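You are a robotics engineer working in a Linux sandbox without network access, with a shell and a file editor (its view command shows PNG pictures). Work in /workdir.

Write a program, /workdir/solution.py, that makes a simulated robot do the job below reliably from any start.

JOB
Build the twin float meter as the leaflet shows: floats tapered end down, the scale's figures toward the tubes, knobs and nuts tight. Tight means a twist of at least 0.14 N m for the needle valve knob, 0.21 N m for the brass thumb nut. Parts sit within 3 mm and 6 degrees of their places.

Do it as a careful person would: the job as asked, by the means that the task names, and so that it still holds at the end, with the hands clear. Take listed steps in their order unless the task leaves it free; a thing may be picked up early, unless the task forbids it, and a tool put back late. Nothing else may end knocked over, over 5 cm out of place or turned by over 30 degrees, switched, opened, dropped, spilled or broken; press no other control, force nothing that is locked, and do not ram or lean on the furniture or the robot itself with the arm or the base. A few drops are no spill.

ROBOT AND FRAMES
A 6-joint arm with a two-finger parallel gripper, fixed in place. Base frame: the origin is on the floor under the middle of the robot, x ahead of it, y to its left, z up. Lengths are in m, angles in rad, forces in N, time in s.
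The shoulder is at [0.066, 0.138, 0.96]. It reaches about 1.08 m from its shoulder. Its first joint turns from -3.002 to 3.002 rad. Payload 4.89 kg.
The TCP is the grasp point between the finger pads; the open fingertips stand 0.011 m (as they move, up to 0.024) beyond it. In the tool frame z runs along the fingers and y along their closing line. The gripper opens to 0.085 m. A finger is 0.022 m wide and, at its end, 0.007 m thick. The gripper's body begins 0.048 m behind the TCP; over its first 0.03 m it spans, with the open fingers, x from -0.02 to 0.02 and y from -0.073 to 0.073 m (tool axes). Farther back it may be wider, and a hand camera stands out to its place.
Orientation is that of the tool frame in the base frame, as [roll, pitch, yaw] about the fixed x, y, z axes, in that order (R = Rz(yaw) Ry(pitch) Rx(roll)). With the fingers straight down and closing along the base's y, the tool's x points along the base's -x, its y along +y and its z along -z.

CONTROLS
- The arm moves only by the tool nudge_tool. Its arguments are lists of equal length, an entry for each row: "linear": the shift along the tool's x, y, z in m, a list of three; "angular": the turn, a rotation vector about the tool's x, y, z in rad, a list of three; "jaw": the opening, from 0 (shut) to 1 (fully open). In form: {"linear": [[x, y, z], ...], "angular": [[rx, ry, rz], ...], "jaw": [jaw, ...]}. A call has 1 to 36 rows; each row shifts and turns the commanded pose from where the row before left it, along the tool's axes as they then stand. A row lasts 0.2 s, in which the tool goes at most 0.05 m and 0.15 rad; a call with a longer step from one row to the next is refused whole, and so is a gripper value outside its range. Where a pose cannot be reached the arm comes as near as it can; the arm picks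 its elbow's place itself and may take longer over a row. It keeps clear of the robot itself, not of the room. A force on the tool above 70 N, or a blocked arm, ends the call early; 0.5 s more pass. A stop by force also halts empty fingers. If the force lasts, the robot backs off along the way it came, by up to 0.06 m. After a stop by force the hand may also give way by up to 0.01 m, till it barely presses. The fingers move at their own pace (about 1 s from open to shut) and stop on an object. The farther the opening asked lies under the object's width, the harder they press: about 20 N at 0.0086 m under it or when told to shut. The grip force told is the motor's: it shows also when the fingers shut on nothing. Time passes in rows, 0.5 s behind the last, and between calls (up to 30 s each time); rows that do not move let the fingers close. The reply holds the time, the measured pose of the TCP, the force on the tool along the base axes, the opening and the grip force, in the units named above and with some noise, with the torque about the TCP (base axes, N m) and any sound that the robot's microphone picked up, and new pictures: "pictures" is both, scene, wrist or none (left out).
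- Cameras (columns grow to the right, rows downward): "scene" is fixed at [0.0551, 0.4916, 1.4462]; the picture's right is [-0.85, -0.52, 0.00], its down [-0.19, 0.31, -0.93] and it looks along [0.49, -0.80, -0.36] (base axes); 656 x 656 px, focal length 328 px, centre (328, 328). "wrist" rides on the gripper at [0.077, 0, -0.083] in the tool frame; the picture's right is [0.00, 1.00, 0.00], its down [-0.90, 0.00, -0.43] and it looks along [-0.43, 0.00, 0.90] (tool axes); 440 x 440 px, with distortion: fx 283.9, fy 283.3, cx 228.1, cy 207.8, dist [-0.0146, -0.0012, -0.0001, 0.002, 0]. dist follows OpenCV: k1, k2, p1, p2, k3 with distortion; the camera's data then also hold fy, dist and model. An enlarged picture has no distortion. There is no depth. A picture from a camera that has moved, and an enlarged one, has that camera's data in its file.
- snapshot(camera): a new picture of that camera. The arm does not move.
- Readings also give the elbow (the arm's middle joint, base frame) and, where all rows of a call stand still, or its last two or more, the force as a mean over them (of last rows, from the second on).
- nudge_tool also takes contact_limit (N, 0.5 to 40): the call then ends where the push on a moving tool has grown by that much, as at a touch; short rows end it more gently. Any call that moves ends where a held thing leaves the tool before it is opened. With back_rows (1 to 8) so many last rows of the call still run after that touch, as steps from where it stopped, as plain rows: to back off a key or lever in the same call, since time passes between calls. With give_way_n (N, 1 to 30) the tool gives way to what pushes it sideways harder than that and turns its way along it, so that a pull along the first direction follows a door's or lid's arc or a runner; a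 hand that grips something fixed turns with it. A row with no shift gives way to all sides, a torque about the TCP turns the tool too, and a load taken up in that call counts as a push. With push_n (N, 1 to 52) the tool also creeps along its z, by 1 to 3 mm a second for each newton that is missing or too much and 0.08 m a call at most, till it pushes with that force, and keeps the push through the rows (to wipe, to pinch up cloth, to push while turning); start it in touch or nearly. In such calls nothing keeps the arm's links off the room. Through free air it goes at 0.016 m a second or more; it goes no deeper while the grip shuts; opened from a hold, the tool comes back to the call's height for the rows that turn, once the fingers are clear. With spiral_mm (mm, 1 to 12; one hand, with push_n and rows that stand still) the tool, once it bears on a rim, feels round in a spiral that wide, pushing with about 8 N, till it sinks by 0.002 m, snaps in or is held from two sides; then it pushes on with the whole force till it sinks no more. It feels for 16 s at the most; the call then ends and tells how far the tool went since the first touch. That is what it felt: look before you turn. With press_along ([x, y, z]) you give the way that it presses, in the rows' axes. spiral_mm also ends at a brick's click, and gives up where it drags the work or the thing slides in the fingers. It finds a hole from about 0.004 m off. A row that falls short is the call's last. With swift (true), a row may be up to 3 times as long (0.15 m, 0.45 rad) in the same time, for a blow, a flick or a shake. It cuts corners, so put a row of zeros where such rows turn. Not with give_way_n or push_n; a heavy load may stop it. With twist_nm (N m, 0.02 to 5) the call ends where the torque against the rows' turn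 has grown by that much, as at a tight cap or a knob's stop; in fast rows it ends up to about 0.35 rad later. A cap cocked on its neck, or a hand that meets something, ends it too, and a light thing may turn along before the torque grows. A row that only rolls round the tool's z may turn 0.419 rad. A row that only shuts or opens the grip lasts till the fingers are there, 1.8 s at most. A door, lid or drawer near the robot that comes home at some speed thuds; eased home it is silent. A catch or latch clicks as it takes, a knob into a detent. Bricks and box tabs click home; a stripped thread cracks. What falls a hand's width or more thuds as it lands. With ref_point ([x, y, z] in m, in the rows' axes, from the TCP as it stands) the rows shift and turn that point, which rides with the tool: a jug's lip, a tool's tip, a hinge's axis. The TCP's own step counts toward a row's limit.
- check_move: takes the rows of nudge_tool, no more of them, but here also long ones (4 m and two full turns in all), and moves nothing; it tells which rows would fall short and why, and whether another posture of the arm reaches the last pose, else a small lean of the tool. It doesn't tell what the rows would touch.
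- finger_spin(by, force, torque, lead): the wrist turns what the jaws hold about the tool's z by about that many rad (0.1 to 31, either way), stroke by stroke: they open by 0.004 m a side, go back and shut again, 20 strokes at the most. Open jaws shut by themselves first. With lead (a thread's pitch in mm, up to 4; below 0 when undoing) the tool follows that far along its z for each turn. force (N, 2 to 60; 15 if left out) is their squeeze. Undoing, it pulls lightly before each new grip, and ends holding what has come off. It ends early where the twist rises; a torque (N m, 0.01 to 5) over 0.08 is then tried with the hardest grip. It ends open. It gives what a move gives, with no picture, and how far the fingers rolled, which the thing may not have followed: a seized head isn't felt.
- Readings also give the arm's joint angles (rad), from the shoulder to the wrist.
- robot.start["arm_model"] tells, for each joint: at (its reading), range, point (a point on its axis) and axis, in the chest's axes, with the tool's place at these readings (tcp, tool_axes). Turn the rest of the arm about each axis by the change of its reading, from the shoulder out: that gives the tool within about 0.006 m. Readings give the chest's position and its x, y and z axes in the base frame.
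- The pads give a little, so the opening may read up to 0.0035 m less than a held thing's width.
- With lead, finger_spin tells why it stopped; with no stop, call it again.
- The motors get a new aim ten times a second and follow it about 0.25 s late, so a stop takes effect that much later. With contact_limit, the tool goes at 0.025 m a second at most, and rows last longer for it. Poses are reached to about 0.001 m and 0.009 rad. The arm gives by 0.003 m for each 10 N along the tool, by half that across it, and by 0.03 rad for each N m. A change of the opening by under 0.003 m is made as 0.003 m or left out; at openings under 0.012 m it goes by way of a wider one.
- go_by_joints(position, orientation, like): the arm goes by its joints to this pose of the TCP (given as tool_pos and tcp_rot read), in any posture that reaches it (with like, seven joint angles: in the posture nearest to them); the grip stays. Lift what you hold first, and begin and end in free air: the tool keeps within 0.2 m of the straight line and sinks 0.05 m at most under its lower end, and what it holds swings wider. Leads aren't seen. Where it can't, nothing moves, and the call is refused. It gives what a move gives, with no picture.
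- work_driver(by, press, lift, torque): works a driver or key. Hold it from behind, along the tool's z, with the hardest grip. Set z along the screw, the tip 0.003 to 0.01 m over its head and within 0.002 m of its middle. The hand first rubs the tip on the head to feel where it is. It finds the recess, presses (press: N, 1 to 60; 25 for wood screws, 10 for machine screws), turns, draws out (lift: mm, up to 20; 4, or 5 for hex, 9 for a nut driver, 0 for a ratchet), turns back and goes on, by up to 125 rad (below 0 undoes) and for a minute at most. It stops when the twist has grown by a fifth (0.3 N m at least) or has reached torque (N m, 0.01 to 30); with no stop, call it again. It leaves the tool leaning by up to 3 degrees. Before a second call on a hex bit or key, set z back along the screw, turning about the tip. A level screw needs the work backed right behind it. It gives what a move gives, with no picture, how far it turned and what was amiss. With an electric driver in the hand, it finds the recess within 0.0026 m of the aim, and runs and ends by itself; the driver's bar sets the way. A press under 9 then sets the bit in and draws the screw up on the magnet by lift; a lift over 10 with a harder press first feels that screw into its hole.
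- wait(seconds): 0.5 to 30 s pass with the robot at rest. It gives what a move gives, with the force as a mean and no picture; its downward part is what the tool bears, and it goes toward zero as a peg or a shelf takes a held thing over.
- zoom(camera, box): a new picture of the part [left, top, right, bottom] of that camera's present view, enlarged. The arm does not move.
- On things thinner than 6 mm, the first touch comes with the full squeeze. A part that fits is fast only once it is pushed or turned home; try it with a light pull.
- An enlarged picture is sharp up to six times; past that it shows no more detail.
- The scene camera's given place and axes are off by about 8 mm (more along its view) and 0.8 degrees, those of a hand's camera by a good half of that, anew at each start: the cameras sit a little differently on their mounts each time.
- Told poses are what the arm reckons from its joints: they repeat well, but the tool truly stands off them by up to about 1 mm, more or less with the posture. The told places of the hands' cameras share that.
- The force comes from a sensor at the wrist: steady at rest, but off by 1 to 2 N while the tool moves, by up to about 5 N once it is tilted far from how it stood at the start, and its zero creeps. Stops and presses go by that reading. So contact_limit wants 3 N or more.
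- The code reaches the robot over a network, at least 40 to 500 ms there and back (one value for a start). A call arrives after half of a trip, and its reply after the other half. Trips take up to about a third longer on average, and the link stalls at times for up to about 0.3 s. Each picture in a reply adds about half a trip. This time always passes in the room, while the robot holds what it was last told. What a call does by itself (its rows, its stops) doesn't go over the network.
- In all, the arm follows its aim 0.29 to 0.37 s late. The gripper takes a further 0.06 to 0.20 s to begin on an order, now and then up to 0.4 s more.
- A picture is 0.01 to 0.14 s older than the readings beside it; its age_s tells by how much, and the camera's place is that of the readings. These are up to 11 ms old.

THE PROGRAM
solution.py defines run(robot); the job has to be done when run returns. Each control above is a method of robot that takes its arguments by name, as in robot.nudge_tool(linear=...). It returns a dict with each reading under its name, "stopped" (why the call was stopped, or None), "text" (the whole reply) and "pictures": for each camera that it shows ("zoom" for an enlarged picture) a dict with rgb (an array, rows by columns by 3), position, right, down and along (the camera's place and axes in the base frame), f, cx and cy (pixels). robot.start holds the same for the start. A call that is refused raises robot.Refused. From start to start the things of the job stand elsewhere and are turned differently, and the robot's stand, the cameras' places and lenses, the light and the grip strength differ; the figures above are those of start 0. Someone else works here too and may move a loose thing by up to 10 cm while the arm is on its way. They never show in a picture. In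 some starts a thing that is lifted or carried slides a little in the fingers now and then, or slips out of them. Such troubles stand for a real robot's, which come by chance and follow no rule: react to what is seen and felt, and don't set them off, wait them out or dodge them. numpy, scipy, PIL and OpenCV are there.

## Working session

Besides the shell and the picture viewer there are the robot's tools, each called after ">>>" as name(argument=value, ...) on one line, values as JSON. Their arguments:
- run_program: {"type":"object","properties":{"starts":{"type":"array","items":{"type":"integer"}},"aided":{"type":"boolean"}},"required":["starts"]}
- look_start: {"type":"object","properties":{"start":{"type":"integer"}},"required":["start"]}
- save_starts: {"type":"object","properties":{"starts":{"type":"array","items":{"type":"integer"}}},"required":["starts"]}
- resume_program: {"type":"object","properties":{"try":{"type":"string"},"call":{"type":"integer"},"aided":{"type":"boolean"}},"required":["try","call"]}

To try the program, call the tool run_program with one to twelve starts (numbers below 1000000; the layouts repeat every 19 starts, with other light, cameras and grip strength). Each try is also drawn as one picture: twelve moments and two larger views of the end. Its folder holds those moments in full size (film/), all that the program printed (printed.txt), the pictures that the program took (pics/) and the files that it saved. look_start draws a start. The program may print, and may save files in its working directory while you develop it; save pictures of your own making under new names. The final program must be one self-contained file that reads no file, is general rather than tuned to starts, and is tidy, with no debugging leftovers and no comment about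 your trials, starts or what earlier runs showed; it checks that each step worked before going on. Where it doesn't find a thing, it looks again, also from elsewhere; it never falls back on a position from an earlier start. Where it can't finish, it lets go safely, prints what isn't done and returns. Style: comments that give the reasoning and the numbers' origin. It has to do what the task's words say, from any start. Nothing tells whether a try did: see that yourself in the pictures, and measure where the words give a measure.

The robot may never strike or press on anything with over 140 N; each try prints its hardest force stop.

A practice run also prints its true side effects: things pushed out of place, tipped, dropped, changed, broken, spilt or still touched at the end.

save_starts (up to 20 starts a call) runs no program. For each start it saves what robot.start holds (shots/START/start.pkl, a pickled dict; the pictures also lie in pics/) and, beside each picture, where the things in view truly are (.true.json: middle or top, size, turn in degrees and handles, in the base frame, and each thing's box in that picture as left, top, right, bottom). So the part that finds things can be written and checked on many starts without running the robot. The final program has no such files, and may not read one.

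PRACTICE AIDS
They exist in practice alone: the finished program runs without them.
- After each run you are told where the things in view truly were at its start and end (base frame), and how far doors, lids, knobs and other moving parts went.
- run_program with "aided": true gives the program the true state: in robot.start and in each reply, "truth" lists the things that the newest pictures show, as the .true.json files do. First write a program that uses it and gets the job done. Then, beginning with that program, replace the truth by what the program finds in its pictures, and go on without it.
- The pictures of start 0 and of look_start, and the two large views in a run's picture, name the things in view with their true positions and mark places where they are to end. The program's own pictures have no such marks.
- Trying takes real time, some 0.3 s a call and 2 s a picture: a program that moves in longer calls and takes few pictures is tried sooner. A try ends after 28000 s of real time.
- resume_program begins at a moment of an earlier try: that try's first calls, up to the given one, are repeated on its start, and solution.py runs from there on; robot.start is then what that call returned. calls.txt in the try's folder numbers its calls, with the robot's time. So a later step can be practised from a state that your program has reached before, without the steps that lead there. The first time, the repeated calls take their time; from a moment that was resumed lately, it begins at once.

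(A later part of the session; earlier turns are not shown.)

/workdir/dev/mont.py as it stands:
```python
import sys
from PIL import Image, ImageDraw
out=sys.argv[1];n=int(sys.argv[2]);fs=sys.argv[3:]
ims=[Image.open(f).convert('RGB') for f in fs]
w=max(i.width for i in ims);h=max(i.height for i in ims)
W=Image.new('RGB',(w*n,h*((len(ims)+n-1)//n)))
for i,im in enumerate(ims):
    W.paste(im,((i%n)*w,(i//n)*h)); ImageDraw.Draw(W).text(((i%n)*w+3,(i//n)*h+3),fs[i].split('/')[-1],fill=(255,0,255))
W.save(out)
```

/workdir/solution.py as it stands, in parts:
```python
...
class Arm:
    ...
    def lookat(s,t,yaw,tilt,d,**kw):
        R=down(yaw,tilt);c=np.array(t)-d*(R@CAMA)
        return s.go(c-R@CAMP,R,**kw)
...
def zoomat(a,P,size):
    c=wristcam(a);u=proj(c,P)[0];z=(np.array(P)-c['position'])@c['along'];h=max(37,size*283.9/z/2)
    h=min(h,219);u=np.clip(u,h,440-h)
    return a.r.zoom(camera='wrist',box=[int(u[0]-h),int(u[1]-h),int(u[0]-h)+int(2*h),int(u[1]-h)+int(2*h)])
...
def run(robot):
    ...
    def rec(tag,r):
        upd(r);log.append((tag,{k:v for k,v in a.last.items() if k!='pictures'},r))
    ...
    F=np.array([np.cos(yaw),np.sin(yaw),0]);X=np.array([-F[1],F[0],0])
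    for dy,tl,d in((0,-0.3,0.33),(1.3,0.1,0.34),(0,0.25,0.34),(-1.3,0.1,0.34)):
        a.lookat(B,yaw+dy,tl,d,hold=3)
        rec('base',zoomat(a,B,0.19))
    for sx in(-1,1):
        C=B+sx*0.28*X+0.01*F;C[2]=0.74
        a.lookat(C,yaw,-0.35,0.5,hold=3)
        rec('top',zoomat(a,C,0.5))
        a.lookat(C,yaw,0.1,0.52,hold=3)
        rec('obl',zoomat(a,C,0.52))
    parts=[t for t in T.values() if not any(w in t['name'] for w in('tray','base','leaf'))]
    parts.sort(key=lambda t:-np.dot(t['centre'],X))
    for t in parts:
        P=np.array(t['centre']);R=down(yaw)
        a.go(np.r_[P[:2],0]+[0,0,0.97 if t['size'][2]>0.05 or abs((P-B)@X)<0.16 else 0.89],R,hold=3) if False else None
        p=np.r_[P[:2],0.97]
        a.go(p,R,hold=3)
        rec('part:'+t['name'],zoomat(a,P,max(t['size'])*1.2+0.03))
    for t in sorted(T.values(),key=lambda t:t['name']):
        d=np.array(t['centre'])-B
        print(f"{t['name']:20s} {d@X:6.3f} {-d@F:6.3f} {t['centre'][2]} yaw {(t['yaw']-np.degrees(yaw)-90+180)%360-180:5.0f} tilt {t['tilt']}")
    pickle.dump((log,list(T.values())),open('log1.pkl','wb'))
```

>>> run_program(starts=[2,3], aided=true)

```text
start 2: the program ran to its end; ended at 68 s after 49 calls; force stops 0; side effects: none; picture: runs/006_start2/film.png
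truly, at the start (base frame, m): wide tube bush middle [0.664, -0.258, 0.753], turned 81.0 degrees; wide sight tube middle [0.828, -0.076, 0.79], turned 134.0 degrees; wide float middle [0.617, -0.19, 0.755], turned -134.0 degrees; wide float stop middle [0.481, -0.125, 0.75], turned -42.0 degrees; narrow tube bush middle [0.865, -0.126, 0.749], turned 31.0 degrees; narrow sight tube middle [0.701, -0.203, 0.794], turned -135.0 degrees; narrow float middle [0.61, -0.243, 0.751], turned 116.0 degrees; narrow float stop middle [0.67, -0.168, 0.754], turned -32.0 degrees; scale plate middle [0.393, -0.548, 0.796], turned -135.0 degrees; splash guard middle [0.353, -0.508, 0.796], turned -135.0 degrees; head block middle [0.334, -0.409, 0.752], turned 74.0 degrees; needle valve knob middle [0.416, -0.442, 0.759], turned -8.0 degrees; brass thumb nut middle [0.172, -0.423, 0.75], turned 17.0 degrees; needle valve knob middle [0.243, -0.604, 0.753], turned -48.0 degrees; brass thumb nut middle [0.249, -0.331, 0.748], turned -134.0 degrees; float meter base middle [0.527, -0.336, 0.832], turned -135.0 degrees
truly, at the end (base frame, m): wide tube bush middle [0.664, -0.258, 0.753], turned 81.0 degrees; wide sight tube middle [0.828, -0.076, 0.79], turned 134.0 degrees; wide float middle [0.617, -0.19, 0.755], turned -134.0 degrees; wide float stop middle [0.481, -0.125, 0.75], turned -42.0 degrees; narrow tube bush middle [0.865, -0.126, 0.749], turned 31.0 degrees; narrow sight tube middle [0.701, -0.203, 0.794], turned -135.0 degrees; narrow float middle [0.61, -0.243, 0.751], turned 116.0 degrees; narrow float stop middle [0.67, -0.168, 0.754], turned -32.0 degrees; scale plate middle [0.393, -0.548, 0.796], turned -135.0 degrees; splash guard middle [0.353, -0.508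, 0.796], turned -135.0 degrees; head block middle [0.334, -0.409, 0.752], turned 74.0 degrees; needle valve knob middle [0.416, -0.442, 0.759], turned -8.0 degrees; brass thumb nut middle [0.172, -0.423, 0.75], turned 17.0 degrees; needle valve knob middle [0.243, -0.604, 0.753], turned -48.0 degrees; brass thumb nut middle [0.249, -0.331, 0.748], turned -134.0 degrees; tube parts tray middle [0.67, -0.115, 0.748], turned -135.0 degrees
brass thumb nut       0.313 -0.190 0.75 yaw   152 tilt 22
brass thumb nut       0.193 -0.200 0.748 yaw     1 tilt 0
float meter base      0.000  0.000 0.832 yaw     0 tilt 0
frame parts tray      0.243 -0.049 0.75 yaw     0 tilt 0
head block            0.188 -0.085 0.752 yaw  -151 tilt 0
narrow float         -0.124 -0.007 0.751 yaw  -109 tilt 0
narrow float stop    -0.220 -0.018 0.754 yaw   103 tilt 0
narrow sight tube    -0.217  0.029 0.794 yaw     0 tilt 0
narrow tube bush     -0.387  0.091 0.749 yaw   166 tilt 0
needle valve knob     0.153 -0.004 0.759 yaw   127 tilt 0
needle valve knob     0.390 -0.011 0.753 yaw    87 tilt 90
scale plate           0.245  0.055 0.796 yaw     0 tilt 0
splash guard          0.245 -0.001 0.796 yaw     0 tilt 0
tube parts tray      -0.257 -0.055 0.748 yaw     0 tilt 0
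wide float           -0.167 -0.040 0.755 yaw     1 tilt 0
wide float stop      -0.117 -0.182 0.75 yaw    93 tilt 0
wide sight tube      -0.397  0.029 0.79 yaw   -91 tilt 0
wide tube bush       -0.152  0.042 0.753 yaw  -144 tilt 0

start 3: the program ran to its end; ended at 70 s after 49 calls; force stops 0; side effects: none; picture: runs/006_start3/film.png
truly, at the start (base frame, m): wide tube bush middle [0.622, -0.236, 0.753], turned 88.0 degrees; wide sight tube middle [0.702, -0.258, 0.79], turned -50.0 degrees; wide float middle [0.678, -0.152, 0.755], turned 65.0 degrees; wide float stop middle [0.513, -0.104, 0.754], turned 45.0 degrees; narrow tube bush middle [0.596, -0.106, 0.753], turned 84.0 degrees; narrow sight tube middle [0.677, -0.199, 0.794], turned -138.0 degrees; narrow float middle [0.851, -0.132, 0.751], turned 41.0 degrees; narrow float stop middle [0.826, -0.1, 0.75], turned -36.0 degrees; scale plate middle [0.39, -0.555, 0.796], turned -135.0 degrees; splash guard middle [0.35, -0.516, 0.796], turned -135.0 degrees; head block middle [0.303, -0.47, 0.752], turned -135.0 degrees; needle valve knob middle [0.468, -0.532, 0.749], turned 53.0 degrees; brass thumb nut middle [0.146, -0.434, 0.748], turned -15.0 degrees; needle valve knob middle [0.294, -0.591, 0.759], turned -47.0 degrees; brass thumb nut middle [0.409, -0.474, 0.751], turned 71.0 degrees; tube parts tray middle [0.65, -0.11, 0.748], turned -138.0 degrees
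truly, at the end (base frame, m): wide tube bush middle [0.622, -0.236, 0.753], turned 88.0 degrees; wide sight tube middle [0.702, -0.258, 0.79], turned -50.0 degrees; wide float middle [0.678, -0.152, 0.755], turned 65.0 degrees; wide float stop middle [0.513, -0.104, 0.754], turned 45.0 degrees; narrow tube bush middle [0.596, -0.106, 0.753], turned 84.0 degrees; narrow sight tube middle [0.677, -0.199, 0.794], turned -138.0 degrees; narrow float middle [0.851, -0.132, 0.751], turned 41.0 degrees; narrow float stop middle [0.826, -0.1, 0.75], turned -36.0 degrees; scale plate middle [0.39, -0.555, 0.796], turned -135.0 degrees; splash guard middle [0.35, -0.516, 0.796], turned -135.0 degrees; head block middle [0.303, -0.47, 0.752], turned -135.0 degrees; needle valve knob middle [0.468, -0.532, 0.749], turned 53.0 degrees; brass thumb nut middle [0.146, -0.434, 0.748], turned -15.0 degrees; needle valve knob middle [0.294, -0.591, 0.759], turned -47.0 degrees; brass thumb nut middle [0.409, -0.474, 0.751], turned 71.0 degrees; tube parts tray middle [0.65, -0.11, 0.748], turned -138.0 degrees
brass thumb nut       0.321 -0.209 0.748 yaw   119 tilt 0
brass thumb nut       0.167  0.009 0.751 yaw  -155 tilt 0
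float meter base     -0.014 -0.002 0.832 yaw    -1 tilt 0
float meter leaflet  -0.091  0.230 0.873 yaw     3 tilt 0
frame parts tray      0.237 -0.053 0.75 yaw    -1 tilt 0
head block            0.238 -0.070 0.752 yaw    -1 tilt 0
narrow float         -0.386  0.091 0.751 yaw   175 tilt 0
narrow float stop    -0.391  0.050 0.75 yaw    98 tilt 57
narrow sight tube    -0.217  0.011 0.794 yaw    -4 tilt 0
narrow tube bush     -0.228 -0.111 0.753 yaw  -142 tilt 0
needle valve knob     0.168  0.091 0.749 yaw  -173 tilt 56
needle valve knob     0.331  0.007 0.759 yaw    87 tilt 0
scale plate           0.239  0.051 0.796 yaw    -1 tilt 0
splash guard          0.238 -0.005 0.796 yaw    -1 tilt 0
tube parts tray      -0.262 -0.070 0.748 yaw    -4 tilt 0
wide float           -0.251 -0.020 0.755 yaw  -161 tilt 0
wide float stop      -0.172 -0.173 0.754 yaw   179 tilt 0
wide sight tube      -0.192  0.070 0.79 yaw    84 tilt 0
wide tube bush       -0.152 -0.003 0.753 yaw  -138 tilt 0
```

```bash
cd /workdir; D=$(ls -d runs/*start3|tail -1); python3 dev/mont.py pics/a.png 5 $(ls $D/pics/*.png | tail -n +3 | head -25); python3 -c "
from PIL import Image
im=Image.open('pics/a.png');im.resize((1650,1650),Image.LANCZOS).save('pics/a.png')"
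```

```text
(no output)
```

View /workdir/pics/a.png

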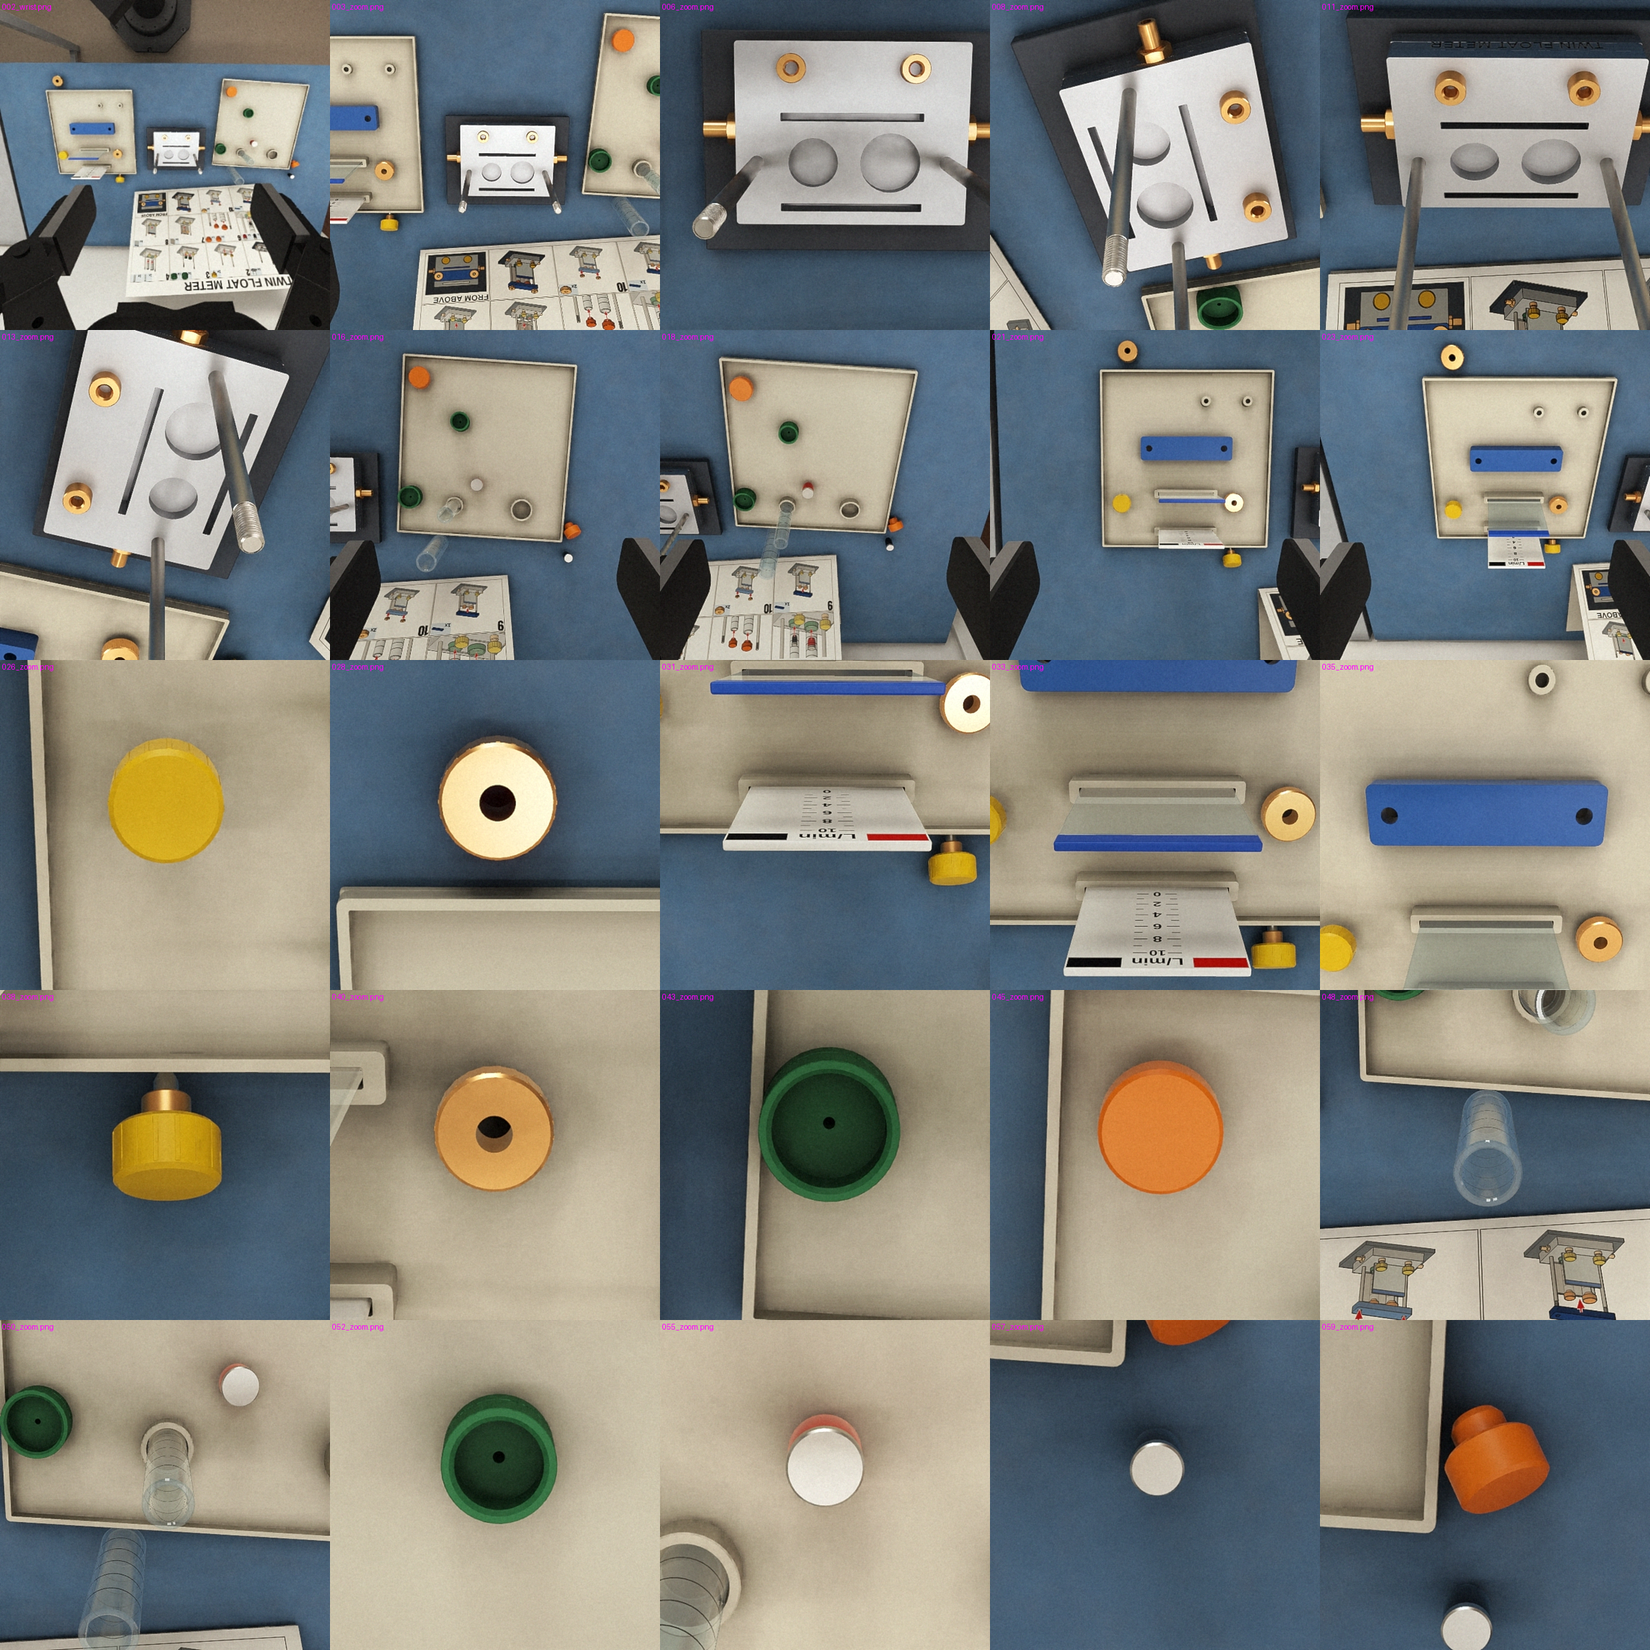

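```bash
cd /workdir; python3 - <<'EOF'
s=open('solution.py').read()
s=s.replace("""        a.lookat(C,yaw,0.1,0.52,hold=3)
        rec('obl',zoomat(a,C,0.52))
""","""        for dy in(-0.6,0.6):
            a.lookat(C,yaw+dy,0.1,0.56,hold=3)
            for u in(0,1):
                for v in(0,1):
                    rec('obl',robot.zoom(camera='wrist',box=[98+u*124,84+v*104,98+u*124+136,84+v*104+136]))
""")
i=s.index("    for t in parts:\n");j=s.index("    for t in sorted(T.values()")
s=s[:i]+"""    for dy,tl,d in((0.7,0.1,0.39),(-0.7,-0.1,0.34)):
        for t in parts:
            P=np.array(t['centre'])
            a.lookat(P,yaw+dy,tl,d,hold=2)
            rec('part:'+t['name'],zoomat(a,P,max(t['size'])*1.2+0.03))
        parts=parts[::-1]
    f=open('table.txt','w')
"""+s[j:].replace("""tilt {t['tilt']}")""","""tilt {t['tilt']}",file=f)\n    f.close()""")
open('solution.py','w').write(s);open('dev/collect.py','w').write(s)
EOF
```

```text
(no output)
```

>>> run_program(starts=[0,1,2,3,4,5,6,7,8,9], aided=true)

```text
start 0: the program ran to its end; ended at 109 s after 95 calls; force stops 0; side effects: none; picture: runs/007_start0/film.png
truly, at the start (base frame, m): wide tube bush middle [0.824, -0.324, 0.753], turned -43.0 degrees; wide sight tube middle [0.701, -0.156, 0.794], turned 0.0 degrees; wide float middle [0.672, -0.248, 0.755], turned 132.0 degrees; wide float stop middle [0.75, -0.393, 0.754], turned -154.0 degrees; narrow tube bush middle [0.682, -0.331, 0.753], turned -125.0 degrees; narrow sight tube middle [0.771, -0.345, 0.794], turned -135.0 degrees; narrow float stop middle [0.589, -0.301, 0.75], turned -111.0 degrees; scale plate middle [0.489, -0.708, 0.796], turned -134.0 degrees; splash guard middle [0.449, -0.669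, 0.796], turned -134.0 degrees; head block middle [0.362, -0.606, 0.752], turned -36.0 degrees; needle valve knob middle [0.362, -0.686, 0.759], turned -112.0 degrees; brass thumb nut middle [0.541, -0.615, 0.751], turned 137.0 degrees; needle valve knob middle [0.457, -0.547, 0.759], turned 48.0 degrees; brass thumb nut middle [0.286, -0.666, 0.752], turned 123.0 degrees
truly, at the end (base frame, m): wide tube bush middle [0.824, -0.324, 0.753], turned -43.0 degrees; wide sight tube middle [0.701, -0.156, 0.794], turned 0.0 degrees; wide float middle [0.672, -0.248, 0.755], turned 132.0 degrees; wide float stop middle [0.75, -0.393, 0.754], turned -154.0 degrees; narrow tube bush middle [0.682, -0.331, 0.753], turned -125.0 degrees; narrow sight tube middle [0.771, -0.345, 0.794], turned -135.0 degrees; narrow float stop middle [0.589, -0.301, 0.75], turned -111.0 degrees; scale plate middle [0.489, -0.708, 0.796], turned -134.0 degrees; splash guard middle [0.449, -0.669, 0.796], turned -134.0 degrees; head block middle [0.362, -0.606, 0.752], turned -36.0 degrees; needle valve knob middle [0.362, -0.686, 0.759], turned -112.0 degrees; brass thumb nut middle [0.541, -0.615, 0.751], turned 137.0 degrees; needle valve knob middle [0.457, -0.547, 0.759], turned 48.0 degrees; brass thumb nut middle [0.286, -0.666, 0.752], turned 123.0 degrees; frame parts tray middle [0.415, -0.636, 0.75], turned -134.0 degrees; float meter base middle [0.597, -0.477, 0.832], turned -135.0 degrees

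start 1: the program ran to its end; ended at 105 s after 95 calls; force stops 0; side effects: none; picture: runs/007_start1/film.png
truly, at the start (base frame, m): wide tube bush middle [0.787, -0.047, 0.753], turned -60.0 degrees; wide sight tube middle [0.68, -0.129, 0.794], turned 157.0 degrees; wide float middle [0.721, -0.148, 0.755], turned -23.0 degrees; wide float stop middle [0.917, -0.095, 0.75], turned -142.0 degrees; narrow tube bush middle [0.628, -0.022, 0.749], turned 92.0 degrees; narrow sight tube middle [0.77, -0.215, 0.794], turned -133.0 degrees; narrow float middle [0.757, 0.065, 0.751], turned -93.0 degrees; narrow float stop middle [0.719, -0.252, 0.754], turned -57.0 degrees; scale plate middle [0.458, -0.565, 0.796], turned -137.0 degrees; splash guard middle [0.419, -0.524, 0.796], turned -137.0 degrees; head block middle [0.404, -0.422, 0.752], turned -47.0 degrees; needle valve knob middle [0.443, -0.359, 0.755], turned 78.0 degrees; brass thumb nut middle [0.393, -0.3, 0.75], turned 123.0 degrees; brass thumb nut middle [0.319, -0.4, 0.751], turned 135.0 degrees; float meter base middle [0.597, -0.336, 0.832], turned -135.0 degrees; float meter leaflet middle [0.761, -0.504, 0.873], turned -139.0 degrees
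truly, at the end (base frame, m): wide tube bush middle [0.787, -0.047, 0.753], turned -60.0 degrees; wide sight tube middle [0.68, -0.129, 0.794], turned 157.0 degrees; wide float stop middle [0.917, -0.095, 0.75], turned -142.0 degrees; narrow tube bush middle [0.628, -0.022, 0.749], turned 92.0 degrees; narrow sight tube middle [0.77, -0.215, 0.794], turned -133.0 degrees; scale plate middle [0.458, -0.565, 0.796], turned -137.0 degrees; splash guard middle [0.419, -0.524, 0.796], turned -137.0 degrees; head block middle [0.404, -0.422, 0.752], turned -47.0 degrees; needle valve knob middle [0.443, -0.359, 0.755], turned 78.0 degrees; brass thumb nut middle [0.393, -0.3, 0.75], turned 123.0 degrees; needle valve knob middle [0.289, -0.585, 0.755], turned 146.0 degrees; brass thumb nut middle [0.319, -0.4, 0.751], turned 135.0 degrees; frame parts tray middle [0.386, -0.489, 0.75], turned -137.0 degrees; float meter base middle [0.597, -0.336, 0.832], turned -135.0 degrees

start 2: the program ran to its end; ended at 108 s after 95 calls; force stops 0; side effects: none; picture: runs/007_start2/film.png
truly, at the start (base frame, m): wide tube bush middle [0.664, -0.258, 0.753], turned 81.0 degrees; wide sight tube middle [0.828, -0.076, 0.79], turned 134.0 degrees; wide float middle [0.617, -0.19, 0.755], turned -134.0 degrees; wide float stop middle [0.481, -0.125, 0.75], turned -42.0 degrees; narrow tube bush middle [0.865, -0.126, 0.749], turned 31.0 degrees; narrow sight tube middle [0.701, -0.203, 0.794], turned -135.0 degrees; narrow float middle [0.61, -0.243, 0.751], turned 116.0 degrees; narrow float stop middle [0.67, -0.168, 0.754], turned -32.0 degrees; scale plate middle [0.393, -0.548, 0.796], turned -135.0 degrees; splash guard middle [0.353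, -0.508, 0.796], turned -135.0 degrees; head block middle [0.334, -0.409, 0.752], turned 74.0 degrees; needle valve knob middle [0.416, -0.442, 0.759], turned -8.0 degrees; brass thumb nut middle [0.172, -0.423, 0.75], turned 17.0 degrees; needle valve knob middle [0.243, -0.604, 0.753], turned -48.0 degrees; brass thumb nut middle [0.249, -0.331, 0.748], turned -134.0 degrees; float meter base middle [0.527, -0.336, 0.832], turned -135.0 degrees
truly, at the end (base frame, m): scale plate middle [0.393, -0.548, 0.796], turned -135.0 degrees; splash guard middle [0.353, -0.508, 0.796], turned -135.0 degrees; head block middle [0.334, -0.409, 0.752], turned 74.0 degrees; needle valve knob middle [0.416, -0.442, 0.759], turned -8.0 degrees; brass thumb nut middle [0.172, -0.423, 0.75], turned 17.0 degrees; needle valve knob middle [0.243, -0.604, 0.753], turned -48.0 degrees; frame parts tray middle [0.32, -0.473, 0.75], turned -135.0 degrees; float meter base middle [0.527, -0.336, 0.832], turned -135.0 degrees

start 3: the program ran to its end; ended at 113 s after 95 calls; force stops 0; side effects: none; picture: runs/007_start3/film.png
truly, at the start (base frame, m): wide tube bush middle [0.622, -0.236, 0.753], turned 88.0 degrees; wide sight tube middle [0.702, -0.258, 0.79], turned -50.0 degrees; wide float middle [0.678, -0.152, 0.755], turned 65.0 degrees; wide float stop middle [0.513, -0.104, 0.754], turned 45.0 degrees; narrow tube bush middle [0.596, -0.106, 0.753], turned 84.0 degrees; narrow sight tube middle [0.677, -0.199, 0.794], turned -138.0 degrees; narrow float middle [0.851, -0.132, 0.751], turned 41.0 degrees; narrow float stop middle [0.826, -0.1, 0.75], turned -36.0 degrees; scale plate middle [0.39, -0.555, 0.796], turned -135.0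 degrees; splash guard middle [0.35, -0.516, 0.796], turned -135.0 degrees; head block middle [0.303, -0.47, 0.752], turned -135.0 degrees; needle valve knob middle [0.468, -0.532, 0.749], turned 53.0 degrees; brass thumb nut middle [0.146, -0.434, 0.748], turned -15.0 degrees; needle valve knob middle [0.294, -0.591, 0.759], turned -47.0 degrees; brass thumb nut middle [0.409, -0.474, 0.751], turned 71.0 degrees; tube parts tray middle [0.65, -0.11, 0.748], turned -138.0 degrees
truly, at the end (base frame, m): wide tube bush middle [0.622, -0.236, 0.753], turned 88.0 degrees; wide sight tube middle [0.702, -0.258, 0.79], turned -50.0 degrees; wide float middle [0.678, -0.152, 0.755], turned 65.0 degrees; wide float stop middle [0.513, -0.104, 0.754], turned 45.0 degrees; narrow tube bush middle [0.596, -0.106, 0.753], turned 84.0 degrees; narrow sight tube middle [0.677, -0.199, 0.794], turned -138.0 degrees; scale plate middle [0.39, -0.555, 0.796], turned -135.0 degrees; splash guard middle [0.35, -0.516, 0.796], turned -135.0 degrees; head block middle [0.303, -0.47, 0.752], turned -135.0 degrees; needle valve knob middle [0.468, -0.532, 0.749], turned 53.0 degrees; brass thumb nut middle [0.146, -0.434, 0.748], turned -15.0 degrees; needle valve knob middle [0.294, -0.591, 0.759], turned -47.0 degrees; brass thumb nut middle [0.409, -0.474, 0.751], turned 71.0 degrees; frame parts tray middle [0.316, -0.482, 0.75], turned -135.0 degrees; float meter base middle [0.527, -0.336, 0.832], turned -135.0 degrees

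start 4: the program ran to its end; ended at 104 s after 95 calls; force stops 0; side effects: none; picture: runs/007_start4/film.png
truly, at the start (base frame, m): wide tube bush middle [0.848, -0.231, 0.753], turned 89.0 degrees; wide sight tube middle [0.742, -0.119, 0.79], turned -21.0 degrees; wide float middle [0.807, -0.18, 0.755], turned 117.0 degrees; wide float stop middle [0.853, -0.009, 0.75], turned -44.0 degrees; narrow tube bush middle [0.919, -0.211, 0.753], turned 101.0 degrees; narrow sight tube middle [0.913, -0.274, 0.794], turned -135.0 degrees; narrow float middle [0.964, -0.272, 0.755], turned 22.0 degrees; narrow float stop middle [0.84, -0.363, 0.751], turned 139.0 degrees; scale plate middle [0.554, -0.614, 0.796], turned -143.0 degrees; splash guard middle [0.52, -0.569, 0.796], turned -143.0 degrees; head block middle [0.476, -0.555, 0.752], turned -147.0 degrees; needle valve knob middle [0.435, -0.502, 0.759], turned -116.0 degrees; brass thumb nut middle [0.623, -0.539, 0.751], turned 78.0 degrees; needle valve knob middle [0.496, -0.699, 0.755], turned 5.0 degrees; brass thumb nut middle [0.549, -0.479, 0.751], turned -43.0 degrees
truly, at the end (base frame, m): wide tube bush middle [0.848, -0.231, 0.753], turned 89.0 degrees; wide sight tube middle [0.742, -0.119, 0.79], turned -21.0 degrees; wide float middle [0.807, -0.18, 0.755], turned 117.0 degrees; wide float stop middle [0.853, -0.009, 0.75], turned -44.0 degrees; narrow tube bush middle [0.919, -0.211, 0.753], turned 101.0 degrees; narrow sight tube middle [0.913, -0.274, 0.794], turned -135.0 degrees; narrow float stop middle [0.84, -0.363, 0.751], turned 139.0 degrees; scale plate middle [0.554, -0.614, 0.796], turned -143.0 degrees; splash guard middle [0.52, -0.569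, 0.796], turned -143.0 degrees; head block middle [0.476, -0.555, 0.752], turned -147.0 degrees; needle valve knob middle [0.435, -0.502, 0.759], turned -116.0 degrees; brass thumb nut middle [0.623, -0.539, 0.751], turned 78.0 degrees; needle valve knob middle [0.496, -0.699, 0.755], turned 5.0 degrees; brass thumb nut middle [0.549, -0.479, 0.751], turned -43.0 degrees; frame parts tray middle [0.491, -0.531, 0.75], turned -143.0 degrees

start 5: the program ran to its end; ended at 95 s after 95 calls; force stops 0; side effects: none; picture: runs/007_start5/film.png
truly, at the start (base frame, m): wide tube bush middle [0.742, -0.11, 0.753], turned 2.0 degrees; wide sight tube middle [0.745, -0.037, 0.794], turned 94.0 degrees; wide float middle [0.605, -0.107, 0.751], turned -71.0 degrees; wide float stop middle [0.684, -0.015, 0.754], turned -108.0 degrees; narrow tube bush middle [0.688, 0.051, 0.753], turned 7.0 degrees; narrow sight tube middle [0.815, -0.103, 0.794], turned -124.0 degrees; narrow float middle [0.838, 0.021, 0.755], turned 129.0 degrees; narrow float stop middle [0.8, -0.039, 0.754], turned -93.0 degrees; scale plate middle [0.452, -0.479, 0.796], turned -131.0 degrees; splash guard middle [0.41, -0.443, 0.796], turned -131.0 degrees; head block middle [0.36, -0.399, 0.752], turned -131.0 degrees; needle valve knob middle [0.486, -0.335, 0.755], turned -120.0 degrees; brass thumb nut middle [0.429, -0.313, 0.752], turned -99.0 degrees; needle valve knob middle [0.338, -0.266, 0.759], turned -28.0 degrees; float meter base middle [0.598, -0.265, 0.832], turned -135.0 degrees; frame parts tray middle [0.373, -0.411, 0.75], turned -131.0 degrees
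truly, at the end (base frame, m): wide tube bush middle [0.742, -0.11, 0.753], turned 2.0 degrees; wide sight tube middle [0.745, -0.037, 0.794], turned 94.0 degrees; wide float middle [0.605, -0.107, 0.751], turned -71.0 degrees; wide float stop middle [0.684, -0.015, 0.754], turned -108.0 degrees; narrow tube bush middle [0.688, 0.051, 0.753], turned 7.0 degrees; narrow sight tube middle [0.815, -0.103, 0.794], turned -124.0 degrees; narrow float middle [0.838, 0.021, 0.755], turned 129.0 degrees; narrow float stop middle [0.8, -0.039, 0.754], turned -93.0 degrees; scale plate middle [0.452, -0.479, 0.796], turned -131.0 degrees; splash guard middle [0.41, -0.443, 0.796], turned -131.0 degrees; head block middle [0.36, -0.399, 0.752], turned -131.0 degrees; needle valve knob middle [0.486, -0.335, 0.755], turned -120.0 degrees; brass thumb nut middle [0.429, -0.313, 0.752], turned -99.0 degrees; needle valve knob middle [0.338, -0.266, 0.759], turned -28.0 degrees; brass thumb nut middle [0.474, -0.513, 0.749], turned -22.0 degrees; frame parts tray middle [0.373, -0.411, 0.75], turned -131.0 degrees

start 6: the program ran to its end; ended at 100 s after 95 calls; force stops 0; side effects: none; picture: runs/007_start6/film.png
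truly, at the start (base frame, m): wide tube bush middle [0.859, -0.113, 0.753], turned -142.0 degrees; wide sight tube middle [0.848, -0.403, 0.794], turned -81.0 degrees; wide float middle [0.638, -0.236, 0.751], turned 119.0 degrees; wide float stop middle [0.986, -0.261, 0.754], turned 66.0 degrees; narrow tube bush middle [0.744, -0.21, 0.753], turned 90.0 degrees; narrow sight tube middle [0.881, -0.344, 0.794], turned -136.0 degrees; narrow float middle [0.773, -0.105, 0.751], turned -154.0 degrees; narrow float stop middle [0.925, -0.252, 0.754], turned 41.0 degrees; scale plate middle [0.558, -0.713, 0.796], turned -129.0 degrees; splash guard middle [0.514, -0.678, 0.796], turned -129.0 degrees; head block middle [0.463, -0.636, 0.752], turned -129.0 degrees; needle valve knob middle [0.432, -0.481, 0.755], turned 19.0 degrees; brass thumb nut middle [0.482, -0.77, 0.751], turned -156.0 degrees; needle valve knob middle [0.393, -0.597, 0.759], turned -20.0 degrees; brass thumb nut middle [0.375, -0.741, 0.75], turned -6.0 degrees
truly, at the end (base frame, m): wide tube bush middle [0.859, -0.113, 0.753], turned -142.0 degrees; wide sight tube middle [0.848, -0.403, 0.794], turned -81.0 degrees; wide float middle [0.638, -0.236, 0.751], turned 119.0 degrees; wide float stop middle [0.986, -0.261, 0.754], turned 66.0 degrees; narrow tube bush middle [0.744, -0.21, 0.753], turned 90.0 degrees; narrow sight tube middle [0.881, -0.344, 0.794], turned -136.0 degrees; narrow float stop middle [0.925, -0.252, 0.754], turned 41.0 degrees; scale plate middle [0.558, -0.713, 0.796], turned -129.0 degrees; splash guard middle [0.514, -0.678, 0.796], turned -129.0 degrees; head block middle [0.463, -0.636, 0.752], turned -129.0 degrees; needle valve knob middle [0.432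, -0.481, 0.755], turned 19.0 degrees; brass thumb nut middle [0.482, -0.77, 0.751], turned -156.0 degrees; needle valve knob middle [0.393, -0.597, 0.759], turned -20.0 degrees; brass thumb nut middle [0.375, -0.741, 0.75], turned -6.0 degrees

start 7: the program ran to its end; ended at 95 s after 95 calls; force stops 0; side effects: none; picture: runs/007_start7/film.png
truly, at the start (base frame, m): wide tube bush middle [0.754, -0.254, 0.753], turned 112.0 degrees; wide sight tube middle [0.632, -0.134, 0.794], turned -171.0 degrees; wide float middle [0.741, -0.188, 0.755], turned -160.0 degrees; wide float stop middle [0.527, -0.246, 0.75], turned -62.0 degrees; narrow tube bush middle [0.768, -0.133, 0.753], turned 71.0 degrees; narrow sight tube middle [0.736, -0.309, 0.794], turned -135.0 degrees; narrow float middle [0.744, -0.065, 0.751], turned 133.0 degrees; narrow float stop middle [0.688, -0.227, 0.754], turned 37.0 degrees; scale plate middle [0.421, -0.657, 0.796], turned -136.0 degrees; splash guard middle [0.383, -0.617, 0.796], turned -136.0 degrees; head block middle [0.281, -0.597, 0.752], turned -63.0 degrees; needle valve knob middle [0.41, -0.446, 0.749], turned 61.0 degrees; brass thumb nut middle [0.28, -0.454, 0.75], turned 142.0 degrees; needle valve knob middle [0.458, -0.529, 0.759], turned 51.0 degrees; brass thumb nut middle [0.483, -0.616, 0.752], turned 73.0 degrees; frame parts tray middle [0.35, -0.582, 0.75], turned -136.0 degrees
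truly, at the end (base frame, m): wide tube bush middle [0.754, -0.254, 0.753], turned 112.0 degrees; wide sight tube middle [0.632, -0.134, 0.794], turned -171.0 degrees; wide float middle [0.741, -0.188, 0.755], turned -160.0 degrees; wide float stop middle [0.527, -0.246, 0.75], turned -62.0 degrees; narrow tube bush middle [0.768, -0.133, 0.753], turned 71.0 degrees; narrow sight tube middle [0.736, -0.309, 0.794], turned -135.0 degrees; narrow float middle [0.744, -0.065, 0.751], turned 133.0 degrees; narrow float stop middle [0.688, -0.227, 0.754], turned 37.0 degrees; scale plate middle [0.421, -0.657, 0.796], turned -136.0 degrees; splash guard middle [0.383, -0.617, 0.796], turned -136.0 degrees; head block middle [0.281, -0.597, 0.752], turned -63.0 degrees; needle valve knob middle [0.41, -0.446, 0.749], turned 61.0 degrees; brass thumb nut middle [0.28, -0.454, 0.75], turned 142.0 degrees; needle valve knob middle [0.458, -0.529, 0.759], turned 51.0 degrees; brass thumb nut middle [0.483, -0.616, 0.752], turned 73.0 degrees; frame parts tray middle [0.35, -0.582, 0.75], turned -136.0 degrees

start 8: the program ran to its end; ended at 82 s after 95 calls; force stops 0; side effects: none; picture: runs/007_start8/film.png
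truly, at the start (base frame, m): wide tube bush middle [0.474, -0.666, 0.753], turned -83.0 degrees; wide sight tube middle [0.677, -0.712, 0.794], turned -167.0 degrees; wide float middle [0.644, -0.587, 0.755], turned -146.0 degrees; wide float stop middle [0.563, -0.46, 0.75], turned -124.0 degrees; narrow tube bush middle [0.557, -0.601, 0.753], turned -45.0 degrees; narrow sight tube middle [0.529, -0.72, 0.794], turned 178.0 degrees; narrow float middle [0.534, -0.685, 0.755], turned -73.0 degrees; narrow float stop middle [0.459, -0.725, 0.754], turned 102.0 degrees; scale plate middle [0.015, -0.706, 0.796], turned -164.0 degrees; splash guard middle [-0.001, -0.652, 0.796], turned -164.0 degrees; head block middle [-0.022, -0.607, 0.752], turned -178.0 degrees; needle valve knob middle [0.11, -0.616, 0.759], turned -46.0 degrees; brass thumb nut middle [0.038, -0.737, 0.75], turned -75.0 degrees; needle valve knob middle [0.169, -0.493, 0.755], turned 2.0 degrees; brass thumb nut middle [-0.024, -0.463, 0.75], turned -157.0 degrees; float meter base middle [0.285, -0.66, 0.832], turned -180.0 degrees
truly, at the end (base frame, m): wide tube bush middle [0.474, -0.666, 0.753], turned -83.0 degrees; wide sight tube middle [0.677, -0.712, 0.794], turned -167.0 degrees; wide float middle [0.644, -0.587, 0.755], turned -146.0 degrees; wide float stop middle [0.563, -0.46, 0.75], turned -124.0 degrees; narrow tube bush middle [0.557, -0.601, 0.753], turned -45.0 degrees; narrow sight tube middle [0.529, -0.72, 0.794], turned 178.0 degrees; narrow float stop middle [0.459, -0.725, 0.754], turned 102.0 degrees; scale plate middle [0.015, -0.706, 0.796], turned -164.0 degrees; splash guard middle [-0.001, -0.652, 0.796], turned -164.0 degrees; head block middle [-0.022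, -0.607, 0.752], turned -178.0 degrees; needle valve knob middle [0.11, -0.616, 0.759], turned -46.0 degrees; brass thumb nut middle [0.038, -0.737, 0.75], turned -75.0 degrees; needle valve knob middle [0.169, -0.493, 0.755], turned 2.0 degrees; brass thumb nut middle [-0.024, -0.463, 0.75], turned -157.0 degrees; frame parts tray middle [-0.014, -0.606, 0.75], turned -164.0 degrees

start 9: the program ran to its end; ended at 98 s after 95 calls; force stops 0; side effects: none; picture: runs/007_start9/film.png
truly, at the start (base frame, m): wide tube bush middle [0.82, -0.174, 0.753], turned -136.0 degrees; wide sight tube middle [0.916, -0.286, 0.79], turned 70.0 degrees; wide float middle [0.812, -0.345, 0.755], turned -108.0 degrees; wide float stop middle [0.842, -0.117, 0.754], turned -40.0 degrees; narrow tube bush middle [0.889, -0.071, 0.749], turned -169.0 degrees; narrow sight tube middle [0.836, -0.273, 0.794], turned -135.0 degrees; narrow float middle [0.88, -0.165, 0.755], turned 126.0 degrees; narrow float stop middle [0.757, -0.236, 0.754], turned 178.0 degrees; scale plate middle [0.503, -0.614, 0.796], turned -136.0 degrees; splash guard middle [0.464, -0.574, 0.796], turned -136.0 degrees; head block middle [0.418, -0.527, 0.752], turned -136.0 degrees; needle valve knob middle [0.557, -0.5, 0.759], turned 78.0 degrees; brass thumb nut middle [0.455, -0.359, 0.748], turned -21.0 degrees; needle valve knob middle [0.408, -0.671, 0.759], turned -78.0 degrees; brass thumb nut middle [0.366, -0.441, 0.752], turned 39.0 degrees; tube parts tray middle [0.805, -0.185, 0.748], turned -135.0 degrees
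truly, at the end (base frame, m): wide tube bush middle [0.82, -0.174, 0.753], turned -136.0 degrees; wide sight tube middle [0.916, -0.286, 0.79], turned 70.0 degrees; wide float stop middle [0.842, -0.117, 0.754], turned -40.0 degrees; narrow tube bush middle [0.889, -0.071, 0.749], turned -169.0 degrees; narrow sight tube middle [0.836, -0.273, 0.794], turned -135.0 degrees; narrow float stop middle [0.757, -0.236, 0.754], turned 178.0 degrees; scale plate middle [0.503, -0.614, 0.796], turned -136.0 degrees; splash guard middle [0.464, -0.574, 0.796], turned -136.0 degrees; head block middle [0.418, -0.527, 0.752], turned -136.0 degrees; needle valve knob middle [0.557, -0.5, 0.759], turned 78.0 degrees; brass thumb nut middle [0.455, -0.359, 0.748], turned -21.0 degrees; needle valve knob middle [0.408, -0.671, 0.759], turned -78.0 degrees; brass thumb nut middle [0.366, -0.441, 0.752], turned 39.0 degrees; frame parts tray middle [0.431, -0.54, 0.75], turned -136.0 degrees
```

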